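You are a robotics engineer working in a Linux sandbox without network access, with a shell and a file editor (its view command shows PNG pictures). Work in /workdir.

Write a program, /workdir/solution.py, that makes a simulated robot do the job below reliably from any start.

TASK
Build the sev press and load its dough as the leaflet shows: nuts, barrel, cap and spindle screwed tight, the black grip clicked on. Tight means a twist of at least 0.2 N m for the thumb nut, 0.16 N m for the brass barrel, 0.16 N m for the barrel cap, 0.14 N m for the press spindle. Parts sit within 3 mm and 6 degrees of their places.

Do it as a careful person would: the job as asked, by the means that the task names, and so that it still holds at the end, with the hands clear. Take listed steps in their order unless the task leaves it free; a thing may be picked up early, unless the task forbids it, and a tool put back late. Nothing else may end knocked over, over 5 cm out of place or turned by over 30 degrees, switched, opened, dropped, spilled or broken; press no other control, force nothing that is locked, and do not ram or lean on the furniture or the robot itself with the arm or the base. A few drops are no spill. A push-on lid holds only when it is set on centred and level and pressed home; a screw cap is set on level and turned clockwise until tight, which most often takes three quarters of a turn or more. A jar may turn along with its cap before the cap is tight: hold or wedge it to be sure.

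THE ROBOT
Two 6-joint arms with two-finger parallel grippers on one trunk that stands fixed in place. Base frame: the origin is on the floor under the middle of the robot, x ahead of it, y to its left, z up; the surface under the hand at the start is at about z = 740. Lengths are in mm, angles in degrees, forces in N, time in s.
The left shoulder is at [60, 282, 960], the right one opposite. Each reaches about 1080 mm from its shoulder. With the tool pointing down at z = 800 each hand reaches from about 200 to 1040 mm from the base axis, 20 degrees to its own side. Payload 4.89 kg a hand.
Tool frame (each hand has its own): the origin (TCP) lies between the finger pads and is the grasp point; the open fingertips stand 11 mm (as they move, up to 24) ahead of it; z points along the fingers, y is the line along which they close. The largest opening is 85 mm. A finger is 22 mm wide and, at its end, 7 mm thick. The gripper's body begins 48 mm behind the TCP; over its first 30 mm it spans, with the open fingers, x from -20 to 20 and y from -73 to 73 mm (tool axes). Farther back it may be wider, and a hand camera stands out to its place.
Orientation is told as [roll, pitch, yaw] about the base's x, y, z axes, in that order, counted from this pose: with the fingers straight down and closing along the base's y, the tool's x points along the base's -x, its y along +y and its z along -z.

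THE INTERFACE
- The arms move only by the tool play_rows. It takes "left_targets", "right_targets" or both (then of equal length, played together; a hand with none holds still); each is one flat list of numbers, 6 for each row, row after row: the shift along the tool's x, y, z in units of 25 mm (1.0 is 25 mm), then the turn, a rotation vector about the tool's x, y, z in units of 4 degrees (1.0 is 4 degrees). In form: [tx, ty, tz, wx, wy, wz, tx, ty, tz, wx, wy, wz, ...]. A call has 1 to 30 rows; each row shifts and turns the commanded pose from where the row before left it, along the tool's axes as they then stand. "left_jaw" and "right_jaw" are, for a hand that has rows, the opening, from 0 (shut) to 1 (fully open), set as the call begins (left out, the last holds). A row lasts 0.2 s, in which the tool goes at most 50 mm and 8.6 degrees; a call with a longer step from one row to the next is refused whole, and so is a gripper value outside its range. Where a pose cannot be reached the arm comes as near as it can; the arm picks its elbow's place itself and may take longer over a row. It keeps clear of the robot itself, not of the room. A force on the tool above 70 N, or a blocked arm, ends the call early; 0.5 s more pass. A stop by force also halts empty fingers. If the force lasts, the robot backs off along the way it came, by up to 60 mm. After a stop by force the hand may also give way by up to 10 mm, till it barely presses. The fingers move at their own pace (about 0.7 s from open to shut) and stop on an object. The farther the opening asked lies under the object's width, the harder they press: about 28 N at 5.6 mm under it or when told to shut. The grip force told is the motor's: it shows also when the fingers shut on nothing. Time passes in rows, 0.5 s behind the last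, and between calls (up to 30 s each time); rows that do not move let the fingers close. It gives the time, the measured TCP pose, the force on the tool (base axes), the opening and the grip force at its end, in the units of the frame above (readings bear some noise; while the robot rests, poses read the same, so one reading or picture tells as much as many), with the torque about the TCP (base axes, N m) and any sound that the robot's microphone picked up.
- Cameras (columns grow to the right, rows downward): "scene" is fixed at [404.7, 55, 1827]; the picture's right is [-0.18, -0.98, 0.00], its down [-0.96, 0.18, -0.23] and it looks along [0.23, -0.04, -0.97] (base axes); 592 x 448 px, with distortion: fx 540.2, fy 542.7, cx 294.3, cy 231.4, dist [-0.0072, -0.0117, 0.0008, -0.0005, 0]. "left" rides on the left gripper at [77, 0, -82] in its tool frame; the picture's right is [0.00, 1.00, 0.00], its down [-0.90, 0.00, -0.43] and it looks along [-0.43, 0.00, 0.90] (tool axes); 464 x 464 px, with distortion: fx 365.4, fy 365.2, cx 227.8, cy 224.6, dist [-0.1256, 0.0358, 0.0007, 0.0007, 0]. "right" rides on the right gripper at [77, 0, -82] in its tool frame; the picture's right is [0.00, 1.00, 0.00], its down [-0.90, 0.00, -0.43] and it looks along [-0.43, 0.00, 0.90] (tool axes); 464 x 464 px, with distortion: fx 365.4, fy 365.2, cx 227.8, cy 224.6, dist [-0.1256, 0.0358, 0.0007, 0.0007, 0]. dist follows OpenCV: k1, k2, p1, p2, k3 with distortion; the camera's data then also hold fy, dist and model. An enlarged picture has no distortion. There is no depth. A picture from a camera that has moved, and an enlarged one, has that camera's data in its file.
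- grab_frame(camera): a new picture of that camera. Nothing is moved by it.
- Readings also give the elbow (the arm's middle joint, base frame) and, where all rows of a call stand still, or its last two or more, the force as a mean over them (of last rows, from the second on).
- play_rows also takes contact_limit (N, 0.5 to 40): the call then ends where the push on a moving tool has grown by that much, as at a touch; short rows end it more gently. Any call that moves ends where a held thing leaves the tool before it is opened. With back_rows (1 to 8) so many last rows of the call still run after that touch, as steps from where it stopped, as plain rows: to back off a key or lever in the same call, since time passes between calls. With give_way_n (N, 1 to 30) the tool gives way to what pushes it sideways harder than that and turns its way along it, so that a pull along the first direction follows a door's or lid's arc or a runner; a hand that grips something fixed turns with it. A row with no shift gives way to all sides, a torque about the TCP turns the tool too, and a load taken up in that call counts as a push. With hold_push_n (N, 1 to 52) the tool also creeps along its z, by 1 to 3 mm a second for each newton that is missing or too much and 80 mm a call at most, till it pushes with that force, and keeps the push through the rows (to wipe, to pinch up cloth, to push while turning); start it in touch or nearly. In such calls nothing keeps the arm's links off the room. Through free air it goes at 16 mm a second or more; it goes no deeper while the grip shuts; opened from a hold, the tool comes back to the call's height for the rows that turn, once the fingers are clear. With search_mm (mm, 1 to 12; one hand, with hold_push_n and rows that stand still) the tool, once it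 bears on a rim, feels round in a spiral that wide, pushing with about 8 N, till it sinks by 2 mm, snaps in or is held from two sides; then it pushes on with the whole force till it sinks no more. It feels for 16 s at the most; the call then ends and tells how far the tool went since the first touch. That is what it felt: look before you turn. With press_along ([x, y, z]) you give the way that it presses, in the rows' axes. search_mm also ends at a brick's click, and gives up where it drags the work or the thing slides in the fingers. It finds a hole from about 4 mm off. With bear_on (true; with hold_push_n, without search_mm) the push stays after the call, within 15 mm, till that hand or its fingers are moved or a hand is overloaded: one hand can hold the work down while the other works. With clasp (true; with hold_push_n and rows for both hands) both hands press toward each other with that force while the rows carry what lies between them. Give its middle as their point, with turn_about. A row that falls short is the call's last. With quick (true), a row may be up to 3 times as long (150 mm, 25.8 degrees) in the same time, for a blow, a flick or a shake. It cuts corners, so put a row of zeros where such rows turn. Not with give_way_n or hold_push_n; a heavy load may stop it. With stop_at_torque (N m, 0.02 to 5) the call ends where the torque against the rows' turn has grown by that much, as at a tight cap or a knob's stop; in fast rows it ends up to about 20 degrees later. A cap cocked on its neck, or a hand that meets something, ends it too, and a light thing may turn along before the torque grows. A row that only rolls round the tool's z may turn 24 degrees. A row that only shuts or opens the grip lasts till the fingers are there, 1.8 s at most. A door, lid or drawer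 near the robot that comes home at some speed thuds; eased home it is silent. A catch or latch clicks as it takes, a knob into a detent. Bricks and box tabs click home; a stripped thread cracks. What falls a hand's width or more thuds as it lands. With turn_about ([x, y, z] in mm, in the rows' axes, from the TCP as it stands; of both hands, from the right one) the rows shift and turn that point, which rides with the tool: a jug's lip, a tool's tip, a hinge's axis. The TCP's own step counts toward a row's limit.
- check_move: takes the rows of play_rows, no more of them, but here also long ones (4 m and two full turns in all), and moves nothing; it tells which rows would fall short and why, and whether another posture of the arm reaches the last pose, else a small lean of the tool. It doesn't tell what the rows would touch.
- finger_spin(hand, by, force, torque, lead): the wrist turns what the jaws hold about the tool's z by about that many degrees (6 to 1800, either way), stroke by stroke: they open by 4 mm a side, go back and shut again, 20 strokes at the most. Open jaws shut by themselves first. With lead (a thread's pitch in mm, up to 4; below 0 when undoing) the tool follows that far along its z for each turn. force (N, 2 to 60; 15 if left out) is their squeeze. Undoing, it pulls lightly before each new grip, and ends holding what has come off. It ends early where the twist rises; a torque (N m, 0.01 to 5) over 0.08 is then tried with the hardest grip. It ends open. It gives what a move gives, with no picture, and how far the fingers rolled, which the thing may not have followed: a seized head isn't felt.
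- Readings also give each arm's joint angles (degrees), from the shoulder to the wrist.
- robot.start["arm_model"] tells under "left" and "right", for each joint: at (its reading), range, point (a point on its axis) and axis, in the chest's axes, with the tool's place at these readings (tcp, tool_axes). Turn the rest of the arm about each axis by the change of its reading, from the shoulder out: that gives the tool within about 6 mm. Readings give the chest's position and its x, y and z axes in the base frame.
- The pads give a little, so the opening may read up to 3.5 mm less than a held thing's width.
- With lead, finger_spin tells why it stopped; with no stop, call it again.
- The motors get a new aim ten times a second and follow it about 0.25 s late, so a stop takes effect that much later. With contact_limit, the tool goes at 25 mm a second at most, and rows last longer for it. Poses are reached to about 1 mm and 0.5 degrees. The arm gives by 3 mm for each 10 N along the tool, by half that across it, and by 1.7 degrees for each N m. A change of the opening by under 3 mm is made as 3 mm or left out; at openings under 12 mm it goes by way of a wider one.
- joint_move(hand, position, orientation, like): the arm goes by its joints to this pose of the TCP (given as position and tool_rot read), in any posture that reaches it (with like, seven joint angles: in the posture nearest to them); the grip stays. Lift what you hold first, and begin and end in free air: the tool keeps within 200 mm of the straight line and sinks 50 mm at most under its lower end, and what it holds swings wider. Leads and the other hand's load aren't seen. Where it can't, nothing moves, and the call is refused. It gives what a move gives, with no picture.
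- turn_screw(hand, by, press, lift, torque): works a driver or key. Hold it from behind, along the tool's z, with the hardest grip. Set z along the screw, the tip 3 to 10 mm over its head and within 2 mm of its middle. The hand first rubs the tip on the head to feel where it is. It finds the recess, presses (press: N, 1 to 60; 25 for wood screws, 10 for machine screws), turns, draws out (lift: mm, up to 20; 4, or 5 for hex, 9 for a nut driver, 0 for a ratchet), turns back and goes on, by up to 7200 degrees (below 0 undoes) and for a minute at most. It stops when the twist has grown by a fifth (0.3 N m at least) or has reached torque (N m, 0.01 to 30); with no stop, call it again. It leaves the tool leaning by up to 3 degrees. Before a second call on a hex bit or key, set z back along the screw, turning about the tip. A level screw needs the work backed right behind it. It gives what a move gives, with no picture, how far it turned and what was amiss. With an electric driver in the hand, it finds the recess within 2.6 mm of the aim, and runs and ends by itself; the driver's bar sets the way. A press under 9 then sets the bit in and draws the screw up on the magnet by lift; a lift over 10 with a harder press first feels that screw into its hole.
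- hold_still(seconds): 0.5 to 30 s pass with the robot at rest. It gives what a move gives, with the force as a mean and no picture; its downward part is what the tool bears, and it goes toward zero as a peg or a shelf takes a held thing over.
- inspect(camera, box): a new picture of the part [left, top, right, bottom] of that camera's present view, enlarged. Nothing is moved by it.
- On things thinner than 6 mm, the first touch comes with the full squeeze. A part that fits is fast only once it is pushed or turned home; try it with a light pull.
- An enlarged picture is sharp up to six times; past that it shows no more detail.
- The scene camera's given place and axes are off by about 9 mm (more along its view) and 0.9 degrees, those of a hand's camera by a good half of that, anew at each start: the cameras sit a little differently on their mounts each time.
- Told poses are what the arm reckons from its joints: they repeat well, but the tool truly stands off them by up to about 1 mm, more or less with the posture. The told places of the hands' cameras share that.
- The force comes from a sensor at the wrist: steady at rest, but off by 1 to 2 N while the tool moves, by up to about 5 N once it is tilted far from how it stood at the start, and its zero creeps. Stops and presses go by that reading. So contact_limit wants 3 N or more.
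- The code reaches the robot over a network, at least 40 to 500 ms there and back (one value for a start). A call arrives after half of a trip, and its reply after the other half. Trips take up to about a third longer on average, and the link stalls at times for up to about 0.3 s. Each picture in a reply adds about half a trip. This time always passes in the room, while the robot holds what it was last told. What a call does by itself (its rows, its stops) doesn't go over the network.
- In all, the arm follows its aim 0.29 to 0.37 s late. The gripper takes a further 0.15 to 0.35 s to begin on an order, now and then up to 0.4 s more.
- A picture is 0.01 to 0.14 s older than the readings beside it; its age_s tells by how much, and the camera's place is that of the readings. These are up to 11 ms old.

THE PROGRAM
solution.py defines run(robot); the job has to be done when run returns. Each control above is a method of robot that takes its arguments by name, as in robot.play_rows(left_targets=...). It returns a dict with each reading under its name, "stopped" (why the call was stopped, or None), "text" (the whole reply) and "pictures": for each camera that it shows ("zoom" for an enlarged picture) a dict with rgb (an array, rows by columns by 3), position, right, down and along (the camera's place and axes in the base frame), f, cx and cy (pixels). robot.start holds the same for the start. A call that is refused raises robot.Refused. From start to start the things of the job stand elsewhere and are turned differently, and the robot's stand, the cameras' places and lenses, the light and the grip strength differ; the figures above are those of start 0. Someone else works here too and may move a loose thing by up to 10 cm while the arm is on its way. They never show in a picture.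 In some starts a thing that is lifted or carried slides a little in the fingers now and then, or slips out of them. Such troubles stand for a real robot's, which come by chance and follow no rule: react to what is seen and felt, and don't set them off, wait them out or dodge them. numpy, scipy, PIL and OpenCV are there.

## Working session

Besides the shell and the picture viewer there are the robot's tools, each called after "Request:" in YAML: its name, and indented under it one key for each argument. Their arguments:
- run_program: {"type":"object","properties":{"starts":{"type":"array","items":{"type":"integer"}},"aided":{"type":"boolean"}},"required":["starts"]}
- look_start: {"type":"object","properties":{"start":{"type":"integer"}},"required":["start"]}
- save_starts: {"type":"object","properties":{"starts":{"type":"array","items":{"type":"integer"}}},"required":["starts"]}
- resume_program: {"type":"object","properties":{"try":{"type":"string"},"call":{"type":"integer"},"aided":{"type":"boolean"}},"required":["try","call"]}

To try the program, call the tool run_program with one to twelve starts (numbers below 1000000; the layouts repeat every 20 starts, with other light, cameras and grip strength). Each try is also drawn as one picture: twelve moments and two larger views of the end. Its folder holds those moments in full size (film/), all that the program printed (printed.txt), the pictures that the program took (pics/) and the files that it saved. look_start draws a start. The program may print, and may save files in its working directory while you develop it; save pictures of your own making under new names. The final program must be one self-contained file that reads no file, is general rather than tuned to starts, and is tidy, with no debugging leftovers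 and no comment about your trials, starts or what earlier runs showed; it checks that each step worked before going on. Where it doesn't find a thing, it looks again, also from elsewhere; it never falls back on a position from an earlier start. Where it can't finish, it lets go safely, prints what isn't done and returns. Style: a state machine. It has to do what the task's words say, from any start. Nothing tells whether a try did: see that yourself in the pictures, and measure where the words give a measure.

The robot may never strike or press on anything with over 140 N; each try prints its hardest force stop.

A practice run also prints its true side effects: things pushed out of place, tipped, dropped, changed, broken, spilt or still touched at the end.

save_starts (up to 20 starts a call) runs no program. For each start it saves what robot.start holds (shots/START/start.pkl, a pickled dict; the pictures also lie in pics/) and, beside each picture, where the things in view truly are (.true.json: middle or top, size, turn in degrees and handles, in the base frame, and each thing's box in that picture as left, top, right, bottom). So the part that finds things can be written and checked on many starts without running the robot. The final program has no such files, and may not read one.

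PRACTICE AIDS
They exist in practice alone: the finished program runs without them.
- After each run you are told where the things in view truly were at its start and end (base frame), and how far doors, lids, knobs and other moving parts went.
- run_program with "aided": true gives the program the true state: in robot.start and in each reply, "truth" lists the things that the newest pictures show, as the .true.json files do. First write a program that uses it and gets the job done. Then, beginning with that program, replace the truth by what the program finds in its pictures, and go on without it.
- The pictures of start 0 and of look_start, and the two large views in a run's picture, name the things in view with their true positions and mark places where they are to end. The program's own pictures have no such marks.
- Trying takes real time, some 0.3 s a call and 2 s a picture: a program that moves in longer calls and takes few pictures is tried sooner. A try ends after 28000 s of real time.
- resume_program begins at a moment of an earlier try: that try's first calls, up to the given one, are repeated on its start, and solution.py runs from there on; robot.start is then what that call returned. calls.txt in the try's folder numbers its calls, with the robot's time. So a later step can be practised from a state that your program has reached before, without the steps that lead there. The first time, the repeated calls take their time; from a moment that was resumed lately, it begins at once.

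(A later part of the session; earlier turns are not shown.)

```bash
cd /workdir && cat src/a_head.py src/b_shapes.py src/d_arm.py
```

```text
"""Builds a sev press with two arms: finds each part by its outline, fits it, and checks it."""
import collections
import contextlib
import copy
import functools
import itertools
import math

import cv2
import numpy as np
from numpy.lib.stride_tricks import sliding_window_view
from scipy.spatial.transform import Rotation

EX, EY, EZ = np.eye(3)
TOOL_DOWN = np.diag([-1.0, 1.0, -1.0])


# ---------------------------------------------------------------- geometry

def unit(v):
    return np.asarray(v, float) / max(np.linalg.norm(v), 1e-12)


def turn(axis, degrees):
    return cv2.Rodrigues(unit(axis) * math.radians(degrees))[0]


def rotvec(R):
    return Rotation.from_matrix(R).as_rotvec(degrees=True)


def angle_between(a, b):
    return math.degrees(math.acos(np.clip(unit(a) @ unit(b), -1, 1)))


def swing(a, b):
    """The shortest rotation that takes direction a to direction b."""
    axis = np.cross(a, b)
    if np.linalg.norm(axis) < 1e-9:
        axis = np.cross(a, EX if abs(a[0]) < 0.9 else EY)
    return turn(axis, angle_between(a, b))


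def heading(degrees):
    return np.array([math.cos(math.radians(degrees)), math.sin(math.radians(degrees)), 0.0])


def bearing(v):
    return math.degrees(math.atan2(v[1], v[0]))


def wrap(degrees, period=360.0):
    return (degrees + period / 2) % period - period / 2


def tool_rotation(yaw, pitch=0.0):
    return turn(EZ, yaw) @ turn(EY, pitch) @ TOOL_DOWN


class Pose:
    def __init__(self, p=(0, 0, 0), R=None):
        self.p = np.array(p, float)
        self.R = np.eye(3) if R is None else np.array(R, float)

    def __matmul__(self, other):
        return Pose(self.p + self.R @ other.p, self.R @ other.R)

    def inverse(self):
        return Pose(-self.R.T @ self.p, self.R.T)

    def apply(self, points):
        return np.asarray(points, float) @ self.R.T + self.p

    def local(self, points):
        return (np.asarray(points, float) - self.p) @ self.R

    def moved(self, shift):
        return Pose(self.p + shift, self.R)

    def nudged(self, step):
        """This pose after a shift (mm) and a turn (radians) along its own axes."""
        return self @ Pose(step[:3], cv2.Rodrigues(np.array(step[3:], float))[0])

    def same(self, other):
        return np.allclose(self.p, other.p) and np.allclose(self.R, other.R)

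    @property
    def axis(self):
        return self.R[:, 2]

    @property
    def tilt(self):
        return angle_between(self.axis, EZ)


# ---------------------------------------------------------------- solids and parts

SOFT, ROUND = "soft", "round"  # mark corners of a profile that show no edge, or one only against the background


class Lathe:
    """A solid of revolution about a line parallel to z. The profile lists (radius, height)."""
    CELL = 0.25

    def __init__(self, profile, at=(0, 0, 0), lobes=0, lobe_depth=0.0):
        self.profile = np.array([corner[:2] for corner in profile], float)
        self.creases = [corner for corner in profile if corner[0] > 0 and len(corner) == 2]
        self.shoulders = [k for k, corner in enumerate(profile) if ROUND in corner]
        self.at = np.array(at, float)
        self.lobes, self.lobe_depth = lobes, lobe_depth
        self.radius = self.profile[:, 0].max()
        self.low, self.high = self.profile[:, 1].min(), self.profile[:, 1].max()
        z, r = np.mgrid[self.low - 2:self.high + 2:self.CELL, 0:self.radius + 2:self.CELL] + self.CELL / 2
        cells, nearest, inside = np.stack([r, z], -1), np.inf, False
        for a, b in zip(self.profile, np.roll(self.profile, -1, axis=0)):
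            if a[0] > 0 or b[0] > 0:
                t = np.clip((cells - a) @ (b - a) / ((b - a) @ (b - a)), 0, 1)
                nearest = np.minimum(nearest, np.linalg.norm(cells - a - t[..., None] * (b - a), axis=-1))
                inside ^= ((a[1] > z) != (b[1] > z)) & (r < a[0] + (z - a[1]) * (b - a)[0] / ((b - a)[1] + 1e-9))
        self.field = np.where(inside, -nearest, nearest)  # the signed distance over height and radius

    def shifted(self, offset):
        solid = copy.copy(self)
        solid.at = self.at + offset
        return solid

    def distance(self, points):
        d = points - self.at
        r, z = np.hypot(d[..., 0], d[..., 1]), d[..., 2] - self.low + 2
        near_r = np.minimum(r, self.radius + 1.5)
        near_z = np.clip(z, 0.5, self.high - self.low + 3.5)
        near = self.field[(near_z / self.CELL).astype(int), (near_r / self.CELL).astype(int)]
        beyond = np.hypot(r - near_r, z - near_z)
        return np.where(beyond > 0, np.maximum(np.hypot(near, beyond), beyond + 1.5), near)

    def hides(self, points, eye):
        ray = eye - points
        ray /= np.linalg.norm(ray, axis=1)[:, None]
        half = (self.high - self.low) / 2
        reach = math.hypot(self.radius, half)
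        towards = self.at + [0, 0, self.low + half] - points
        nearest = (towards * ray).sum(1)
        crossing = (towards ** 2).sum(1) - nearest ** 2 < reach ** 2
        steps = np.maximum(nearest[crossing] - reach, 0)[:, None] + np.arange(0, 2 * reach, 1.2)
        d = points[crossing, None] + ray[crossing, None] * steps[..., None] - self.at
        r = np.minimum(np.hypot(d[..., 0], d[..., 1]), self.radius + 1.5) / self.CELL
        z = np.clip(d[..., 2] - self.low + 2, 0.5, 2 * half + 3.5) / self.CELL
        hidden = np.zeros(len(points), bool)
        hidden[crossing] = (self.field[z.astype(int), r.astype(int)] < -0.3 - self.lobe_depth).any(1)
        return hidden

    def circle(self, r, z, step):
        count = max(10, int(2 * math.pi * r / step))
        a = np.arange(count) * 2 * math.pi / count
        out, along = np.c_[np.cos(a), np.sin(a), 0 * a], np.c_[-np.sin(a), np.cos(a), 0 * a]
        depth = self.lobe_depth if r == self.radius else 0.0
        radius = r - depth * np.cos(self.lobes * a)
        tangent = along + out * (depth * self.lobes * np.sin(self.lobes * a) / r)[:, None]
        return self.at + out * radius[:, None] + z * EZ, tangent

    def outline(self, eye, step):
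        """Points and tangents of the creases and of the silhouette seen from the eye."""
        curves = [self.circle(r, z, step) for r, z in self.creases]
        e = eye - self.at
        for k in self.shoulders:
            (r, z), (points, tangents) = self.profile[k], self.circle(*self.profile[k], step)
            ahead = (points - self.at)[:, :2] @ e[:2] / r - r
            below, above = (ahead * dz - (e[2] - z) * dr > 0 for dr, dz in np.diff(self.profile[k - 1:k + 2], axis=0))
            curves.append((points[below != above], tangents[below != above]))
        across, side = max(math.hypot(e[0], e[1]), 1e-6), bearing(e)
        for (r0, z0), (r1, z1) in zip(self.profile, self.profile[1:]):
            if z1 - z0 < 2.5 or r0 <= 0:
                continue
            cosine = (r0 + (r1 - r0) / (z1 - z0) * (e[2] - z0)) / across
            if abs(cosine) < 1:
                for sign in (-1, 1):
                    out = heading(side + sign * math.degrees(math.acos(cosine)))
                    curves.append(segment(self.at + out * r0 + z0 * EZ, self.at + out * r1 + z1 * EZ, step))
        return curves

    def surface(self, step):
        rings = []
        for a, b in zip(self.profile, self.profile[1:]):
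            for t in np.arange(0, 1, step / max(np.linalg.norm(b - a), 1e-6)):
                rings.append(self.circle(*np.maximum(a + t * (b - a), [0.1, -1e3]), step)[0])
        return np.vstack(rings)


class Block:
    """A box between two corners, turned about z. Only edges along the listed axes show."""

    def __init__(self, low, high, yaw=0.0, edges=(0, 1, 2)):
        self.low, self.high = np.minimum(low, high).astype(float), np.maximum(low, high).astype(float)
        self.R, self.edges = turn(EZ, yaw), edges

    def shifted(self, offset):
        solid = copy.copy(self)
        solid.low, solid.high = self.low + offset @ self.R, self.high + offset @ self.R
        return solid

    def distance(self, points):
        local = points @ self.R
        gap = np.maximum(self.low - local, local - self.high)
        return np.linalg.norm(np.maximum(gap, 0), axis=-1) + np.minimum(gap.max(-1), 0)

    def hides(self, points, eye):
        start, ray = points @ self.R, (eye - points) @ self.R + 1e-9
        a, b = (self.low + 0.2 - start) / ray, (self.high - 0.2 - start) / ray
        return np.maximum(np.minimum(a, b).max(1), 0) < np.minimum(np.maximum(a, b).min(1), 1)

    def lines(self, axes, step):
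        curves = []
        for axis in axes:
            for corner in np.ndindex(2, 2, 2):
                if corner[axis] == 0:
                    start = np.where(corner, self.high, self.low)
                    end = np.where(np.arange(3) == axis, self.high, start)
                    curves.append(segment(self.R @ start, self.R @ end, step))
        return curves

    def outline(self, eye, step):
        return self.lines(self.edges, step)

    def surface(self, step):
        ticks = [np.linspace(a, b, int((b - a) / step) + 2) for a, b in zip(self.low, self.high)]
        grid = np.stack(np.meshgrid(*ticks), -1).reshape(-1, 3)
        return grid[((grid == self.low) | (grid == self.high)).any(1)] @ self.R.T


def segment(start, end, step):
    count = max(2, int(np.linalg.norm(end - start) / step))
    t = (np.arange(count) + 0.5) / count
    return start + np.outer(t, end - start), np.tile(unit(end - start), (count, 1))


class Shape:
    """A thing's solids. Its origin is the middle of its foot, and z is its axis."""

    def __init__(self, name, colour, solids, step=2.0, period=0):
        self.name, self.colour, self.solids, self.step = name, colour, solids, step
        self.period = period  # degrees after which it looks the same again; 0 for round things
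        self.clouds = [solid.surface(2.5 * step) for solid in solids]
        self.cloud = np.vstack(self.clouds)
        self.height = self.cloud[:, 2].max()
        self.middle = np.array([0, 0, self.height / 2])
        self.core = self.middle if period or len(solids) == 1 and isinstance(solids[0], Lathe) else self.cloud.mean(0)
        self.reach = np.linalg.norm(self.cloud - self.core, axis=1).max()
        self.radius = np.linalg.norm(self.cloud[:, :2], axis=1).max()
        self.can_lie = self.height > self.radius

    def distance(self, points):
        return np.min([solid.distance(points) for solid in self.solids], axis=0)

    def hides(self, points, eye):
        return np.any([solid.hides(points, eye) for solid in self.solids], axis=0)

    def outline(self, eye, coarseness=1.0):
        curves = [curve for solid in self.solids for curve in solid.outline(eye, self.step * coarseness)]
        points, tangents = (np.vstack(part) for part in zip(*curves))
        shown = ~self.hides(points, eye)
        return points[shown], tangents[shown]


STUD_ANGLES = (90, 210, 330)
STUDS = [60 * heading(angle) for angle in STUD_ANGLES]

BASE = Shape("press base", "red", [
    Lathe([(0, 0), (79, 0, SOFT), (80, 1.5), (80, 9.8), (77.6, 12, SOFT), (34.5, 12, SOFT), (33.8, 15.7, SOFT),
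           (30.6, 15.7), (29, 12, SOFT), (0, 12)]),
    *[Lathe([(0, 12), (4, 12, SOFT), (4, 67, SOFT), (3, 68), (0, 68)], at) for at in STUDS]], 4.0, 120)
BARE_STUDS = Shape("studs", "pale", BASE.solids[1:], 2.0, 120)
DISH = Shape("catch dish", "pale", [
    Lathe([(0, 0), (27, 0), (37, 24), (35, 24), (25.5, 4), (0, 4)])], 3.0)
SLEEVE = Shape("leg sleeve", "black", [Lathe([(5.5, 0), (9, 0), (9, 42), (5.5, 42)])], 1.5)
CRADLE = Shape("cradle", "red", [
    Lathe([(20, 0), (34, 0), (34, 8), (28, 8, SOFT), (28, 14), (25.8, 14), (24.9, 8), (20, 8)]),
    *[Lathe([(5.9, 0, SOFT), (12.5, 0), (12.5, 8), (4.6, 8)], at) for at in STUDS],
    *[Block((33, -8, 0), (50, 8, 8), angle, edges=(0,)) for angle in STUD_ANGLES]], 3.0, 120)
NUT = Shape("thumb nut", "gold", [
    Lathe([(5, 0), (8, 0), (8, 4), (12.9, 4), (12.9, 15), (4.3, 15)])], 1.5)
DIE = Shape("steel die", "pale", [Lathe([(0, 0), (24.4, 0), (24.4, 12), (21.2, 12), (21.2, 3), (0, 3)])])
BARREL = Shape("brass barrel", "gold", [
    Lathe([(28.5, 0), (32, 0), (32, 14.4), (24.7, 14.4), (24.7, 65.5), (22.4, 65.5), (21.2, 62, SOFT),
           (21.2, 11.5), (28.5, 11.5, SOFT)])], 3.0)
DOUGH = Shape("dough roll", "gold", [
    Lathe([(0, 0), (15.85, 0), (17.45, 2.25, ROUND), (19.2, 4.4, ROUND), (19.2, 33.6, ROUND), (17.45, 35.75, ROUND),
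           (15.85, 38), (0, 38)])])
PISTON = Shape("white piston", "pale", [
    Lathe([(0, 0), (18.5, 0, SOFT), (20.5, 2), (20.5, 20), (18.5, 22), (0, 22)])])
CAP = Shape("barrel cap", "gold", [
    Lathe([(25.3, 0), (29, 0), (29, 12), (12.5, 12), (12.5, 20), (7, 20), (5.3, 14, SOFT), (5.3, 7, SOFT),
           (25.3, 7, SOFT)])], 2.5)
SPINDLE = Shape("press spindle", "pale", [
    Lathe([(0, -1.45), (3.1, -1.45), (4.7, 2.75, ROUND), (4.7, 45.6, SOFT), (12.75, 45.6), (12.75, 57.75),
           (5, 57.75, SOFT), (5, 66.05, ROUND), (3.7, 67.75), (0, 67.75)])], 1.5)
GRIP = Shape("black hand grip", "black", [
    Lathe([(6.9, 0), (16, 0), (16, 11.5), (25, 11.5, SOFT), (27, 14), (27, 23.5), (0, 26), (0, 11), (6.9, 11, SOFT)],
          lobes=12, lobe_depth=1.0)], 1.5, 30)
BOARD = Shape("board", "wood", [Block((-135, -135, 0), (135, 135, 9), edges=(0, 1))], 6.0, 90)
HOLDER = Shape("spindle holder", "wood", [Block((76, 76, 9), (104, 104, 29))])
RAILS = Shape("cradle rails", "wood", [Block((x - 4, 5, 9), (x + 4, 95, 17)) for x in (32, 68)])
LEAFLET = Shape("leaflet", "pale", [
    Block((0, -220, 0), (2, 220, 320)), Block((2, -218, 30), (40, 218, 300), edges=())], 8.0)
WALL = Shape("wall", "pale", [Block((0, -1000, 0), (60, 1000, 250))], 40.0)
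REVERSIBLE = (SLEEVE, DOUGH, PISTON)  # alike at both ends


class Item:
    """A thing at a pose. score is the share of its outline that was seen; support grows with its length too."""

    def __init__(self, shape, pose, score=1.0, support=0.0):
        self.shape, self.pose, self.score, self.support = shape, pose, score, support

    @property
    def middle(self):
        return self.pose.apply(self.shape.middle)

    @property
    def cloud(self):
        return self.pose.apply(self.shape.cloud)

    @property
    def lowest(self):
        return self.cloud[:, 2].min()

    def overlaps(self, other):
        return max(np.mean(a.distance(b.cloud) < 0.5) for a, b in ((self, other), (other, self))) > 0.15

    def gap(self, points):
        """The least that the distance to these points can be."""
        return np.linalg.norm(self.pose.apply(self.shape.core) - points, axis=-1) - self.shape.reach

    def distance(self, points):
        return self.shape.distance(self.pose.local(points))

    def hides(self, points, eye):
        return self.shape.hides(self.pose.local(points), self.pose.local(eye))


def fingertip_lead(opening):
    """How far the fingertips stand ahead of the TCP."""
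    return math.sqrt(57.15 ** 2 - (min(opening, 86) / 2 - 5) ** 2) - 32.7


def finger_blocks(opening):
    tip, half = fingertip_lead(opening), opening / 2
    return [Block((-wide, side * inner, tip - far), (wide, side * outer, tip - near))
            for side in (-1, 1) for wide, inner, outer, near, far in (
                (11, half, half + 7.5, 0, 14), (11, half, half + 14, 14, 38),
                (18, half + 2, half + 30, 38, 66))]



# ---------------------------------------------------------------- arms

UPPER_ARM, FOREARM, WRIST_ASIDE, WRIST_AHEAD, TOOL_LENGTH = 425.0, 392.2, 133.5, 100.0, 242.0
CAMERA_AT, CAMERA_LOOKS = np.array([77.0, 0.0, -81.0]), unit([-0.43, 0.0, 0.903])
FULL_OPENING, SPIN_LIMIT = 85.0, 166.0
ROW_SHIFT, ROW_TURN, ROW_ROLL, MOST_ROWS = 48.0, 8.4, 23.8, 30
STILL = np.zeros(6)


class Setback(Exception):
    """A step did not go as it should; the state machine decides what to do about it."""


class Posture:
    """The arm's swing about its column, and the wrist's nod, lean and spin (degrees)."""

    def __init__(self, angles, joints, margin):
        self.angles, self.joints, self.margin = np.array(angles), joints, margin

    @property
    def spin(self):
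        return self.angles[3]


def wrist_rotation(angles):
    swung, nod, lean, spin = angles
    return turn(EZ, swung) @ turn(EY, nod) @ turn(EX, lean) @ turn(EZ, spin) @ TOOL_DOWN


def rolls(degrees, rate=ROW_ROLL):
    """Rows that turn the tool about its own axis; clockwise, seen from behind it, if positive."""
    count = math.ceil(abs(degrees) / rate)
    return [np.array([0, 0, 0, 0, 0, degrees / count]) for _ in range(count)]


class Arm:
    def __init__(self, robot, name, readings):
        self.robot, self.name, self.readings = robot, name, readings
        self.side = 1 if name == "left" else -1
        model = robot.start["arm_model"][name]
        self.column = np.array(model["point"][0]) + robot.start["chest position"]
        self.lens = robot.start["pictures"][name]
        self.mount = np.zeros(6)
        self.load = None  # the item in the fingers, its pose given in the tool's frame
        self.heard = ""

    # What the arm knows of itself

    def reading(self, key):
        return self.readings[f"{self.name}_{key}"]

    @property
    def pose(self):
        angles = Rotation.from_euler("xyz", self.reading("tool_rot"), degrees=True)
        return Pose(self.reading("position"), angles.as_matrix() @ TOOL_DOWN)

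    @property
    def opening(self):
        return self.reading("gripper_width")

    @property
    def spin(self):
        return self.posture(self.pose).spin

    @property
    def twist(self):
        """The torque against a clockwise turn, seen from above."""
        return self.reading("ft_torque")[2]

    @property
    def held(self):
        return Item(self.load.shape, self.pose @ self.load.pose)

    def posture(self, pose):
        """The arm's posture at that pose; its margin is negative where the pose is out of reach."""
        wrist = pose.p - TOOL_LENGTH * pose.axis - self.column
        out = max(math.hypot(wrist[0], wrist[1]), WRIST_ASIDE + 1)
        swung = bearing(wrist) + self.side * math.degrees(math.asin(WRIST_ASIDE / out))
        local = turn(EZ, -swung) @ pose.R @ TOOL_DOWN
        nod = math.atan2(local[0, 2], local[2, 2])
        lean = -math.degrees(math.asin(np.clip(local[1, 2], -1, 1)))
        spin = math.degrees(math.atan2(local[1, 0], local[1, 1]))
        joint = wrist - WRIST_AHEAD * (heading(swung) * math.cos(nod) - EZ * math.sin(nod))
        stretch = math.hypot(joint @ heading(swung), joint[2])
        margin = min(UPPER_ARM + FOREARM - 6 - stretch, stretch - 190, out - WRIST_ASIDE - 60, 72 - abs(lean),
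                     50 - math.degrees(nod), math.degrees(nod) + 90, 50 if abs(spin) < SPIN_LIMIT + 3 else -1)
        joint = self.column + joint
        return Posture((swung, math.degrees(nod), lean, spin),
                       np.array([joint, joint + self.side * WRIST_ASIDE * heading(swung - 90)]), margin)

    def spun(self, pose, spin):
        """That pose, turned about the tool's axis till the wrist stands at that spin."""
        return Pose(pose.p, wrist_rotation([*self.posture(pose).angles[:3], spin]))

    def line(self, start, goal, shift=ROW_SHIFT):
        """Poses from start to goal, one a row. The TCP goes straight; spin that is left over comes last."""
        a, b = self.posture(start).angles, self.posture(goal).angles
        count = max(1, math.ceil(np.linalg.norm(goal.p - start.p) / shift))
        steady = np.clip(a[3] - (b[0] - a[0]), -SPIN_LIMIT, SPIN_LIMIT)
        left_over = b[3] - steady - np.clip(b[3] - steady, -7 * count, 7 * count)
        b[3] -= left_over
        while True:
            poses = [Pose(start.p + t * (goal.p - start.p), wrist_rotation(a + t * (b - a)))
                     for t in np.arange(1, count + 1) / count]
            most = max(np.linalg.norm(rotvec(p.R.T @ q.R)) for p, q in zip([start] + poses, poses))
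            if most <= ROW_TURN:
                break
            count = max(count + 1, int(count * most / ROW_TURN))
        for row in rolls(-left_over):
            poses.append(poses[-1] @ Pose(R=turn(EZ, row[5])))
        return poses

    # Moving

    def call(self, control, **arguments):
        reply = getattr(self.robot, control)(**arguments)
        self.readings.update(reply)
        self.heard += str(reply.get("heard", ""))
        return reply

    def targets(self, rows):
        """Rows of (shift in mm, turn in degrees) as the robot takes them."""
        return {f"{self.name}_targets": (np.array(rows) / ([25] * 3 + [4] * 3)).round(5).ravel().tolist()}

    def play(self, rows, opening=None, **options):
        """Plays the rows. Returns why they were stopped, or None."""
        if opening is not None:
            options[f"{self.name}_jaw"] = float(np.clip(opening / FULL_OPENING, 0, 1))
        for first in range(0, len(rows), MOST_ROWS):
            stopped = self.call("play_rows", **self.targets(rows[first:first + MOST_ROWS]), **options)["stopped"]
            if stopped:
                return stopped
        return None

    def rows_through(self, poses):
        steps = [a.inverse() @ b for a, b in zip([self.pose] + poses, poses)]
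        return [np.r_[step.p, rotvec(step.R)] for step in steps]

    def follow(self, poses, opening=None, **options):
        """Goes through the poses, and goes on after a stop for a load that has only wobbled in the fingers."""
        for _ in range(4):
            stopped = self.play(self.rows_through(poses), opening, **options)
            if not (stopped and "left the tool" in stopped and self.holds()):
                break
            ways = [self.pose.inverse() @ pose for pose in poses]
            nearest = np.argmin([np.linalg.norm(np.r_[way.p, rotvec(way.R)]) for way in ways])
            poses = self.line(self.pose, poses[nearest], 10) + poses[nearest + 1:]
        return stopped

    def move(self, goal, opening=None, shift=ROW_SHIFT, **options):
        return self.follow(self.line(self.pose, goal, shift), opening, **options)

    def creep(self, goal, slack=2.5, limit=4.0):
        """Goes straight and slowly, the last bit slowest, and stops at a touch. Returns the way that is left."""
        left = np.inf
        while left > slack:
            way = goal.p - self.pose.p
            length = np.linalg.norm(way)
            marks = np.r_[np.arange(0, min(length, 6), 1.5), np.arange(6, length - 0.5, 4.5)][::-1]
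            stopped = self.follow([goal.moved(-mark * unit(way)) for mark in marks], contact_limit=limit)
            left = (goal.p - self.pose.p) @ unit(way)
            if not stopped or length - left < 1.5 or self.load and not self.holds():
                break
        return left

    def settle(self, goal, within=0.5):
        """Moves to a pose close by and takes out what the arm falls short of it."""
        for _ in range(3):
            miss = self.pose.inverse() @ goal
            if np.linalg.norm(miss.p) < within and np.linalg.norm(rotvec(miss.R)) < within:
                break
            if self.move(goal, shift=15):
                break

    def set_jaws(self, opening):
        """Drives the fingers till they are at that opening or press on something."""
        for _ in range(4):
            self.play([STILL], opening)
            pressing = self.opening > opening and self.reading("gripper_force") > 8
            if pressing or abs(self.opening - opening) < 2.5:
                break

    def holds(self):
        """Whether the fingers press on their load. Dough answers faintly, so they feel more than once."""
        for _ in range(3 if self.load else 0):
            if self.opening > 5 and self.reading("gripper_force") > (0.8 if self.load.shape is DOUGH else 8):
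                return True
            self.play([STILL])
        return False

    def let_go(self, room):
        """Opens the fingers by that much."""
        opening = min(self.opening + room, FULL_OPENING)
        self.set_jaws(opening)
        if self.opening < opening - 4:
            raise Setback("the fingers do not open")
        self.load = None

    # Looking

    def look(self, point=None, radius=0.0):
        """A picture of the whole view, or enlarged round a ball at that point."""
        rows, columns = self.lens["rgb"].shape[:2]
        box = [0, 0, columns, rows]
        if point is not None:
            camera = self.pose @ Pose(CAMERA_AT, np.c_[EY, np.cross(CAMERA_LOOKS, EY), CAMERA_LOOKS])
            seen = camera.nudged(self.mount).local(point)
            slant = seen[:2] / max(seen[2], 1)
            pixel = self.lens["f"] * slant * (1 + self.lens["dist"][0] * min(slant @ slant, 0.6))
            half = np.clip(1.1 * self.lens["f"] * radius / max(seen[2], 1), 42, min(rows, columns) / 2)
            middle = np.clip(pixel + [self.lens["cx"], self.lens["cy"]], half, [columns - half, rows - half])
            box = [int(round(v)) for v in (*(middle - half), *(middle + half))]
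        return View(self.robot.inspect(camera=self.name, box=box)["pictures"]["zoom"], self)


def move_together(goals):
    """Moves both arms at once, each to its goal, in free air."""
    plans = {arm: arm.rows_through(arm.line(arm.pose, goal)) for arm, goal in goals.items()}
    count = max(map(len, plans.values()))
    for first in range(0, count, MOST_ROWS):
        targets = {}
        for arm, rows in plans.items():
            targets.update(arm.targets((rows + [STILL] * (count - len(rows)))[first:first + MOST_ROWS]))
        next(iter(plans)).call("play_rows", **targets)
```

```bash
cd /workdir && cat src/c_vision.py src/e_survey.py
```

```text
# ---------------------------------------------------------------- pictures

def edge_tensor(image, shown=...):
    """For each pixel, the edge's strength (0 to 1), and that times the cosine and sine of twice its angle."""
    gx, gy = cv2.Sobel(image, -1, 1, 0) / 8, cv2.Sobel(image, -1, 0, 1) / 8
    energy = (gx * gx + gy * gy).sum(2)
    floor = (0.006 + 2.5 * math.sqrt(np.median(energy[shown]))) ** 2
    return np.array([energy, (gx * gx - gy * gy).sum(2), 2 * (gx * gy).sum(2)]) / (energy + floor)


class View:
    """An undistorted picture of a hand camera, with the hand's pose and opening."""

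    def __init__(self, picture, arm):
        axes = Rotation.from_matrix(np.c_[picture["right"], picture["down"], picture["along"]])
        self.told = Pose(picture["position"], axes.as_matrix())
        self.camera = self.told.nudged(arm.mount)
        self.hand, self.tool, self.fingers = arm.name, arm.pose, finger_blocks(arm.opening)
        self.f, self.centre = picture["f"], np.array([picture["cx"], picture["cy"]]) - 0.5
        self.rgb = np.asarray(picture["rgb"])
        self.size = np.array(self.rgb.shape[1::-1])
        self.image = cv2.GaussianBlur(np.sqrt(self.rgb.astype(np.float32) / 255), (0, 0), 0.8)
        grain = np.median(np.linalg.norm(self.image[:, 2:] - self.image[:, :-2], axis=2)) / 2
        self.faint = 0.004 + 2 * grain
        self.edge_maps = {}

    def project(self, points):
        seen = self.camera.local(points)
        return self.f * seen[..., :2] / np.maximum(seen[..., 2:], 1) + self.centre

    def scale(self, point):
        """Pixels to the millimetre at that point."""
        return self.f / max(self.camera.local(point)[2], 1)

    def shows(self, points, margin=4):
        pixels = self.project(points)
        shown = (pixels > margin).all(1) & (pixels < self.size - 1 - margin).all(1)
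        local, eye = self.tool.local(points), self.tool.local(self.camera.p)
        for finger in self.fingers:
            shown &= ~finger.hides(local, eye)
        return shown

    def outline(self, shape, pose, occluders=(), coarseness=1.0):
        """The visible outline: its points on the thing, their pixels and their normals."""
        points, tangents = shape.outline(pose.local(self.camera.p), coarseness)
        world = pose.apply(points)
        shown = self.shows(world)
        for item in occluders:
            shown &= ~item.hides(world, self.camera.p)
        pixels = self.project(world[shown])
        along = self.project(pose.apply(points + 0.1 * tangents)[shown]) - pixels
        normals = along[:, ::-1] * [1, -1] / np.maximum(np.linalg.norm(along, axis=1), 1e-9)[:, None]
        return points[shown], pixels, normals

    def nearest_edges(self, pixels, normals, spread):
        """Along each normal, the offset and the strength (0 to 1) of the likeliest edge."""
        reach = int(min(40, 2.5 * spread + 3))
        steps = np.arange(-reach, reach + 1.0)
        profile = 0
        for aside in (-2, 0, 2):
            line = (pixels + aside * normals[:, ::-1] * [1, -1])[:, None] + normals[:, None] * steps[:, None]
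            profile = profile + cv2.remap(self.image, line.astype(np.float32), None, cv2.INTER_LINEAR,
                                          borderMode=cv2.BORDER_REPLICATE)
        slope = np.linalg.norm(profile[:, 2:] - profile[:, :-2], axis=2) / 6
        before, here, after, steps = slope[:, :-2], slope[:, 1:-1], slope[:, 2:], steps[2:-2]
        strength = ((here >= before) & (here > after)) * here ** 2 / (here ** 2 + self.faint ** 2)
        merit = strength * (here + 1e-9) ** 0.25 * np.exp(-0.5 * (steps / spread) ** 2)
        best = np.arange(len(pixels)), merit.argmax(1)
        bend = np.minimum(before[best] - 2 * here[best] + after[best], -1e-9)
        fraction = np.clip(0.5 * (before[best] - after[best]) / bend, -0.5, 0.5)
        return steps[best[1]] + fraction, strength[best]

    def edge_map(self, shrink, border):
        """For eight directions of the normal, how much each pixel looks like such an edge, in hundredths."""
        if shrink not in self.edge_maps:
            small = cv2.resize(self.image, None, fx=1 / shrink, fy=1 / shrink, interpolation=cv2.INTER_AREA)
            _, cosine, sine = edge_tensor(small)
            maps = [np.maximum(cosine * math.cos(a) + sine * math.sin(a), -0.3) for a in np.arange(8) * math.pi / 4]
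            self.edge_maps[shrink] = np.round([100 * cv2.GaussianBlur(m, (0, 0), 0.7) for m in maps]).astype(np.int8)
        return np.pad(self.edge_maps[shrink], ((0, 0), (border, border + 1), (border, border + 1)))

    def shift_scores(self, shape, pose, reach, cell, occluders=()):
        """How well the outline meets edges when shifted in the picture by up to reach (mm)."""
        scale = self.scale(pose.p)
        shrink = max(1, round(scale * cell))
        border = math.ceil(reach * scale / shrink) + 1
        _, pixels, normals = self.outline(shape, pose, occluders, 1.7)
        direction = np.round(np.arctan2(normals[:, 1], normals[:, 0]) * 8 / math.pi).astype(int) % 8
        column, row = np.round((pixels + 0.5) / shrink - 0.5).astype(int).T
        windows = sliding_window_view(self.edge_map(shrink, border), (2 * border + 1,) * 2, axis=(1, 2))
        return windows[direction, row, column].sum(0, np.int32) / 100, len(pixels), shrink


def search(shape, views, guesses, shifts, cell=1.0, occluders=()):
    """For each guessed pose, the best of the given shifts. Returns (score, pose), best first."""
    results = []
    reach = np.linalg.norm(shifts, axis=1).max()
    for guess in guesses:
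        middle = guess.apply(shape.middle)
        total, count = 0, 10
        for view in views:
            scores, points, shrink = view.shift_scores(shape, guess, reach, cell, occluders)
            moved = (view.project(middle + shifts) - view.project(middle)) / shrink + len(scores) // 2
            column, row = np.clip(np.round(moved).astype(int), 0, len(scores) - 1).T
            total, count = total + scores[row, column], count + points
        best = int(np.argmax(total))
        results.append((total[best] / count, guess.moved(shifts[best])))
    return sorted(results, key=lambda result: -result[0])


def shift_grid(across, up, step):
    ticks = np.arange(-int(across / step), int(across / step) + 1) * step
    heights = np.arange(-int(up / step / 1.5), int(up / step / 1.5) + 1) * step * 1.5
    grid = np.stack(np.meshgrid(ticks, ticks, heights), -1).reshape(-1, 3)
    return grid[np.hypot(grid[:, 0], grid[:, 1]) <= across]


FREE = (20, 20, 20, 30, 30, 30)


def fit(shape, views, pose, spreads=(1.5, 1.0, 0.7, 0.5, 0.3, 0.3), prior=None, leeway=FREE, frame=None,
        occluders=(), mount=None):
    """Draws the outline onto the edges in the views and returns the fitted item.

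    leeway says how far (mm, degrees) the thing may be from the prior pose, in the given frame or else in its
    own. With mount, the camera's offset on its hand is fitted too and updated in place. Each view may shift
    a little by itself, as the arm stands slightly off its told pose.
    """
    prior = prior or pose
    size = 12 + 2 * len(views)
    slack = np.zeros((len(views), 2))
    weights = np.diag(1 / np.r_[leeway[:3], np.radians(leeway[3:]), [5] * 3, [0.009] * 3,
                                [0.3 if len(views) > 1 else 1e-3] * (size - 12)])
    if frame:
        there = frame.inverse() @ prior
        lever = np.cross(there.p, there.R.T).T
        weights[:6, :6] = weights[:6, :6] @ np.block([[there.R, lever], [0 * lever, there.R]])
    stiffness = weights.T @ weights
    for spread in spreads:
        normal, pull = stiffness.copy(), np.zeros(size)
        matched, count = np.zeros(4), np.zeros(4)  # for edges that face each of four ways
        for k, view in enumerate(views):
            if mount is not None:
                view.camera = view.told.nudged(mount)
            points, pixels, normals = view.outline(shape, pose, occluders)
            if len(points) == 0:
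                continue
            scale = view.scale(pose.p)
            offset, strength = view.nearest_edges(pixels - slack[k] * scale, normals, max(1.0, spread * scale))
            weight = strength / (1 + (offset / max(1.0, 0.8 * spread * scale)) ** 2) ** 2
            seen = view.camera.local(pose.apply(points))
            rate = np.c_[normals, -(normals * seen[:, :2]).sum(1) / seen[:, 2]] * (view.f / seen[:, 2:])
            own = rate @ view.camera.R.T @ pose.R
            jacobian = np.zeros((len(points), size))
            jacobian[:, :6] = np.c_[own, np.cross(points, own)]
            if mount is not None:
                jacobian[:, 6:12] = -np.c_[rate, np.cross(seen, rate)]
            jacobian[:, 12 + 2 * k:14 + 2 * k] = -rate[:, :2]
            noise = max(1.0, 0.3 * scale) ** 2
            normal += jacobian.T @ (jacobian * weight[:, None]) / noise
            pull += jacobian.T @ (weight * offset) / noise
            facing = np.arctan2(normals[:, 1], normals[:, 0]) - math.radians(bearing(view.camera.R[:, 0]))
            share = np.cos(facing[:, None] - np.arange(4) * math.pi / 4) ** 4 / 1.5
            matched += (strength * np.exp(-0.5 * (offset / max(0.8, 0.35 * scale)) ** 2)) @ share
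            count += share.sum(0)
        away = prior.inverse() @ pose
        pull -= stiffness @ np.r_[away.p, np.radians(rotvec(away.R)), np.zeros(6) if mount is None else mount,
                                  slack.ravel()]
        step = np.linalg.solve(normal, pull)
        pose = pose.nudged(step[:6])
        slack += step[12:].reshape(-1, 2)
        if mount is not None:
            mount += step[6:12]
    shares = matched / (count + 6)
    return Item(shape, pose, (shares.mean() + shares.min()) / 2, (matched - 0.35 * count).sum())


def best_fit(shape, views, guesses, shifts, cell=1.0, keep=4, occluders=(), **options):
    """Searches round the guesses, fits the best few and returns the best of those."""
    starts = search(shape, views, guesses, shifts, cell, occluders)[:keep]
    return max((fit(shape, views, pose, occluders=occluders, **options) for _, pose in starts),
               key=lambda item: item.support)


# ---------------------------------------------------------------- finding things

TABLE_HEIGHT = 740.0
SUNK = 6.0  # a fit that lies deeper than this under the ground is wrong


def in_the_way(items, point):
    """Those of the items that may hide a part at that point from a camera."""
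    return [item for item in items if item.gap(point) < 70 and item.shape not in (BOARD, RAILS, LEAFLET, WALL)]


def attitudes(shape):
    """The ways a loose thing may rest, in groups from the likeliest to the rarest."""
    def leaning(tilts, step, yaws=(0,)):
        return [turn(EZ, side) @ turn(EY, tilt) @ turn(EZ, yaw)
                for tilt in tilts for side in range(0, 360, step) for yaw in yaws]

    if shape is SPINDLE:
        return [[np.eye(3)] + leaning((76, 90), 10)]
    if shape is CRADLE:
        return [leaning((0, 180), 360, range(0, 120, 6)), leaning((20, 160), 60, range(0, 120, 12))]
    flat = leaning((0, 180), 360, range(0, shape.period or 1, 10))
    groups = [leaning((20,), 45), leaning((45, 160), 30), leaning((90,), 15)]
    return [flat, groups[0] + groups[2], groups[1]] if shape.can_lie else [flat, *groups]


def wobbles(pose, shape, tilt, first=0):
    """The pose leaning by that much to each side about the thing's middle."""
    middle = pose.apply(shape.middle)
    turns = [turn(heading(first + side), tilt) for side in range(0, 360, 60)]
    return [Pose(middle - R @ pose.R @ shape.middle, R @ pose.R) for R in turns]


def polish(item, views, convincing, ground, occluders=(), cell=1.0):
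    """Fits again from poses round the item's, for as long as that gives a better fit."""
    shape, tilts = item.shape, [4, 9, 16]
    for attempt in range(7):
        if item.score > convincing or not tilts:
            break
        tilt = tilts.pop(0)
        guesses = wobbles(item.pose, shape, tilt, 23 * attempt)
        guesses += [item.pose @ Pose(R=turn(EZ, yaw)) for yaw in range(4, shape.period, 4)]
        starts = search(shape, views, guesses, shift_grid(5, 6, cell), cell, occluders)[:4]
        rivals = [fit(shape, views, pose, occluders=occluders) for _, pose in starts]
        rivals.append(fit(shape, views, item.pose, (tilt / 4, tilt / 5, 1, 0.7, 0.5, 0.3, 0.3), occluders=occluders))
        rival = max(rivals, key=lambda rival: rival.support)
        if rival.support > item.support + 3 and rival.lowest > ground - SUNK:
            item, tilts = rival, [4, 9, 16]
    return item


def identify(shape, views, spot, radius, ground, convincing, occluders=(), starts=3, cell=1.3):
    """The pose of a thing that rests near the spot, on or a little over the ground at that height."""
    best, floor = Item(shape, Pose(spot), 0.0, -np.inf), ground + 7
    for group in attitudes(shape):
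        guesses = []
        for R in group:
            middle = R @ shape.middle
            guesses.append(Pose([spot[0] - middle[0], spot[1] - middle[1], floor - (shape.cloud @ R[2]).min()], R))
        found = search(shape, views, guesses, shift_grid(radius, 9, cell), cell, occluders)[:starts]
        guesses = [guess for _, pose in found[:3] for guess in wobbles(pose, shape, 9)]
        for _, start in found + search(shape, views, guesses, shift_grid(6, 6, cell), cell, occluders)[:starts]:
            item = fit(shape, views, start, (2, 1.5, 1, 0.7, 0.5, 0.3), occluders=occluders)
            if item.support > best.support and item.lowest > ground - SUNK:
                best = item
        if best.score > convincing:
            break
    return best


def recognise(item, views, ground, occluders):
    """The exact pose, from close views, of a part that is known roughly."""
    ground = ground if item.lowest < ground + 22 else item.lowest - 7
    convincing = 0.62 if item.shape in (CRADLE, SPINDLE) else 0.7
    rivals = [best_fit(item.shape, views, [item.pose], shift_grid(6, 6, 1.0), occluders=occluders),
              identify(item.shape, views, item.middle, 14, ground, convincing, occluders, 8)]
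    best = max(rivals, key=lambda rival: (rival.lowest > ground - SUNK, rival.support))
    return polish(best, views, convincing, ground, occluders)


class TopView:
    """The table seen from straight above, put together from several views. Bare table has colour 1."""
    CELL = 2.0

    def __init__(self, views):
        self.views, self.known = views, []
        xs, ys = np.arange(290, 1010, self.CELL), np.arange(-600, 720, self.CELL)
        self.points = np.stack(np.broadcast_arrays(xs[:, None], ys, TABLE_HEIGHT + 12), -1)
        self.shown = np.zeros((len(views), *self.points.shape[:2]), bool)
        self.edges = np.zeros((len(views), 3, *self.points.shape[:2]), np.float16)
        layers = np.full((len(views), *self.points.shape), np.inf, np.float32)
        for view, layer, shown, edges in zip(views, layers, self.shown, self.edges):
            pixels = view.project(self.points).astype(np.float32)
            shown |= ((pixels > 0) & (pixels < view.size)).all(-1)
            shown[shown] = view.shows(self.points[shown])
            shown &= cv2.erode(shown.astype(np.uint8), np.ones((11, 11))) > 0
            image = cv2.remap(view.image, pixels, None, cv2.INTER_LINEAR)
            edges[:], colours = edge_tensor(image, shown), image[shown]
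            low, high = np.percentile(colours.sum(1), (55, 90))
            layer[shown] = colours / np.median(colours[(colours.sum(1) >= low) & (colours.sum(1) <= high)], axis=0)
        self.unexplained = self.shown.copy()
        self.free = self.shown.any(0)
        layers.sort(0)
        count = self.shown.sum(0)[None, ..., None]
        median = sum(np.take_along_axis(layers, (count - k) // 2, 0)[0] for k in (0, 1)) / 2
        red, green, blue = np.moveaxis(np.where(self.free[..., None], median, 1), -1, 0)
        self.light = (red + green + blue) / 3
        self.maps = {"gold": np.clip((green - blue - 0.07) / 0.12, 0, 1),
                     "red": np.clip((red - green - 0.17) / 0.1, 0, 1) * (green - blue < 0.1),
                     "blue": np.clip((blue - red - 0.15) / 0.1, 0, 1)}
        self.plain = 1 - np.max(list(self.maps.values()), axis=0)
        self.maps["wood"] = np.clip((0.88 - self.light) / 0.1, 0, 1) * (red > blue) * self.plain
        self.on_board = np.zeros_like(self.free)

    def views_of(self, point, count=4):
        """The nearest views that show that point."""
        shown = [view for view in self.views if view.shows(np.array([point]), 20)[0]]
        return sorted(shown, key=lambda view: np.linalg.norm(view.camera.p - point))[:count]

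    def hull(self, points, margin):
        """The cells within the margin of the points' hull."""
        cells = np.clip((points[:, :2] - self.points[0, 0, :2]) / self.CELL, -2000, 2000)
        corners = cv2.convexHull(np.round(cells[:, ::-1]).astype(np.int32))
        mask = cv2.fillConvexPoly(np.zeros(self.free.shape, np.uint8), corners, 1)
        cv2.polylines(mask, [corners], True, 1, round(2 * margin / self.CELL))
        return mask > 0

    def explain(self, item):
        """Takes a known thing out of each view. A board stays, as things lie on it."""
        self.known.append(item)
        if item.shape is BOARD:
            self.on_board |= self.hull(item.cloud, 1)
            return
        for view, unexplained in zip(self.views, self.unexplained):
            eye = view.camera.p
            for cloud in item.shape.clouds:
                rays = item.pose.apply(cloud) - eye
                reach = (eye[2] - self.points[0, 0, 2]) / np.maximum(-rays[:, 2:], 10)
                unexplained &= ~self.hull(eye + reach * rays, 4)

    def colour_map(self, colour, radius=20.0):
        """How much each cell looks like a thing of that colour that is not known yet."""
        votes = self.unexplained.sum(0)
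        if colour == "pale":  # pale things show only by edges that face all ways
            edges = sum(edges * np.float32(edges[0] * shown) for edges, shown in zip(self.edges, self.unexplained))
            edges = edges / np.maximum(votes, 2)
            strength, cosine, sine = (cv2.GaussianBlur(m * self.plain, (0, 0), radius / 5) for m in edges)
            looks = 3 * np.maximum(strength - 1.15 * np.hypot(cosine, sine), 0)
        elif colour == "black":
            wood = np.median(self.light[self.on_board & self.free]) if (self.on_board & self.free).any() else 1.0
            level = np.where(self.on_board, wood, 1.0)
            ground = level * cv2.medianBlur(np.clip(self.light / level * 128, 0, 255).astype(np.uint8), 51) / 128
            looks = np.clip((0.85 - self.light / ground) / 0.15, 0, 1) * self.plain
        else:
            looks = self.maps[colour]
        return (looks * self.free * (2 * votes > self.shown.sum(0))).astype(np.float32)

    def peaks(self, colour, radius, count, corners=False):
        """The middles of the patches that most look like a disc, or a square, of that colour."""
        reach = int((radius + 14) * (1.3 if corners else 1) / self.CELL)
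        x, y = np.mgrid[-reach:reach + 1, -reach:reach + 1] * self.CELL
        sizes = [np.hypot(x, y)]
        if corners:
            sizes = [np.maximum(abs(x * c + y * s), abs(y * c - x * s)) for c, s, _ in map(heading, range(-20, 21, 5))]
        looks, response = self.colour_map(colour, radius), 0
        for size in sizes:
            patch, ring = size < radius, (size > radius + 6) & (size < radius + 14)
            kernel = (patch / patch.sum() - 0.8 * ring / ring.sum()).astype(np.float32)
            response = np.maximum(response, cv2.filter2D(looks, -1, kernel, borderType=cv2.BORDER_CONSTANT))
        for _ in range(count):
            best = np.unravel_index(response.argmax(), response.shape)
            if response[best] < 0.02:
                return
            if self.views_of(self.points[best]):
                yield self.points[best]
            apart = 2 * radius if corners else radius + 12
            response[np.linalg.norm(self.points - self.points[best], axis=-1) < apart] = 0

    def find_press(self, shape, last=None):
        """The press as far as it is built: where it was last seen, or else wherever its base shows."""
        level = (20, 20, 8, 1, 1, 30)
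        if last and self.views_of(last.p):
            press = best_fit(shape, self.views_of(last.p), [last], shift_grid(8, 0, 1.0), 1.5, leeway=level)
            if press.score > 0.4:
                return press
        for spot in self.peaks("red", 78, 1):
            guesses = [Pose([*spot[:2], TABLE_HEIGHT + up], turn(EZ, yaw))
                       for yaw in range(0, shape.period, 6) for up in (-8, 0, 8)]
            press = best_fit(shape, self.views_of(spot, 1), guesses, shift_grid(20, 0, 1.0), 1.5, leeway=level)
            if press.score > 0.35:
                return press
        raise Setback("the press base is not in sight")

    def find_furniture(self):
        """The boards with what is fixed on them, and the leaflet behind them."""
        boards, fittings = [], []
        for spot in self.peaks("wood", 133, 2, corners=True):
            views = self.views_of(spot)
            guesses = [Pose([*spot[:2], TABLE_HEIGHT], turn(EZ, yaw)) for yaw in range(-20, 21, 2)]
            board = best_fit(BOARD, views, guesses, shift_grid(20, 0, 2), 2.5, 2, spreads=(4, 3, 2, 1, 1),
                             leeway=(20, 20, 0.1, 0.05, 0.05, 30))
            if board.score > 0.25:
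                boards.append(board)
                options = [(*search(shape, views, [board.pose], shift_grid(3, 0, 1))[0], shape)
                           for shape in (HOLDER, RAILS)]
                _, pose, shape = max(options, key=lambda option: option[0])
                fittings.append(Item(shape, pose))
        if not boards:
            return []
        foot = np.mean([board.pose.p for board in boards], axis=0) + 158 * EX
        guesses = [Pose(foot, turn(EZ, yaw) @ turn(EY, 30)) for yaw in range(-8, 9, 2)]
        views = self.views_of(foot + 150 * EY, 2) + self.views_of(foot - 150 * EY, 2)
        leaflet = search(LEAFLET, views, guesses, shift_grid(24, 0, 2), 2.0, boards)[0][1]
        return boards + fittings + [Item(LEAFLET, leaflet), Item(WALL, Pose(foot + 185 * EX))]

    def find_cloths(self):
        coloured = (np.maximum(self.colour_map("gold"), self.colour_map("blue")) > 0.5).astype(np.uint8)
        _, labels, sizes, _ = cv2.connectedComponentsWithStats(cv2.morphologyEx(coloured, cv2.MORPH_OPEN,
                                                                                np.ones((3, 3))))
        border = cv2.erode(self.free.astype(np.uint8), np.ones((5, 5)), borderValue=0) == 0
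        least = np.where(np.isin(labels, labels[border]), 1500, 8000)
        cloths = (labels > 0) & (sizes[labels, cv2.CC_STAT_AREA] * self.CELL ** 2 > least) & ~self.on_board
        heaps = Heaps(self, cloths)
        self.free &= heaps.field > 14
        return heaps

    def likely_spots(self, shape):
        """Where on the table the colours suggest a part of that shape."""
        radius = {"pale": shape.reach, "red": 34}.get(shape.colour, shape.solids[0].radius)
        spots = list(self.peaks(shape.colour, min(radius, 38), 6))
        if shape is SPINDLE:
            spots = [item.pose.apply(HOLDER.core) for item in self.known if item.shape is HOLDER] + spots
        return [np.array([*spot[:2], TABLE_HEIGHT]) for spot in spots]

    def find_part(self, shape, spots, radius, mistaken):
        """The likeliest part of that shape that rests near one of the spots, unlike the finds that proved wrong."""
        best, merit = None, 0.3
        for rank, spot in enumerate(spots):
            views = self.views_of(spot + 12 * EZ)
            if len(views) < 2:
                continue
            near = in_the_way(self.known, spot)
            item = identify(shape, views, spot, radius, spot[2], 0.62, near)
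            wrong = any(other.shape is shape and np.linalg.norm(item.middle - other.middle) < 12 for other in mistaken)
            taken = any(item.overlaps(other) for other in near if other.shape is not HOLDER)
            if not wrong and not taken and item.score - 0.025 * min(rank, 5) > merit:
                best, merit = item, item.score - 0.025 * min(rank, 5)
                if best.score > 0.5:
                    break
        if best:
            self.explain(best)
        return [best] if best else []

    def find_parts(self, shapes, mistaken):
        """Finds the listed parts on the table, the most telling ones first."""
        order = sorted(shapes, key=lambda shape: (shape.colour == "pale", -shape.solids[0].radius))
        return [item for shape in order
                for item in self.find_part(shape, self.likely_spots(shape), 8 + 0.5 * shape.reach, mistaken)]


class Heaps:
    """Soft things that lie about on the table, as an obstacle."""
    HEIGHT = 40.0
    shape = None

    def __init__(self, top_view, mask):
        self.corner, self.cell = top_view.points[0, 0, :2], top_view.CELL
        self.field = np.minimum(cv2.distanceTransform((~mask).astype(np.uint8), cv2.DIST_L2, 3), 1e3) * self.cell

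    def distance(self, points):
        cells = np.clip(((points[..., :2] - self.corner) / self.cell).astype(int), 0, np.array(self.field.shape) - 1)
        return np.maximum(self.field[cells[..., 0], cells[..., 1]], points[..., 2] - TABLE_HEIGHT - self.HEIGHT)
```

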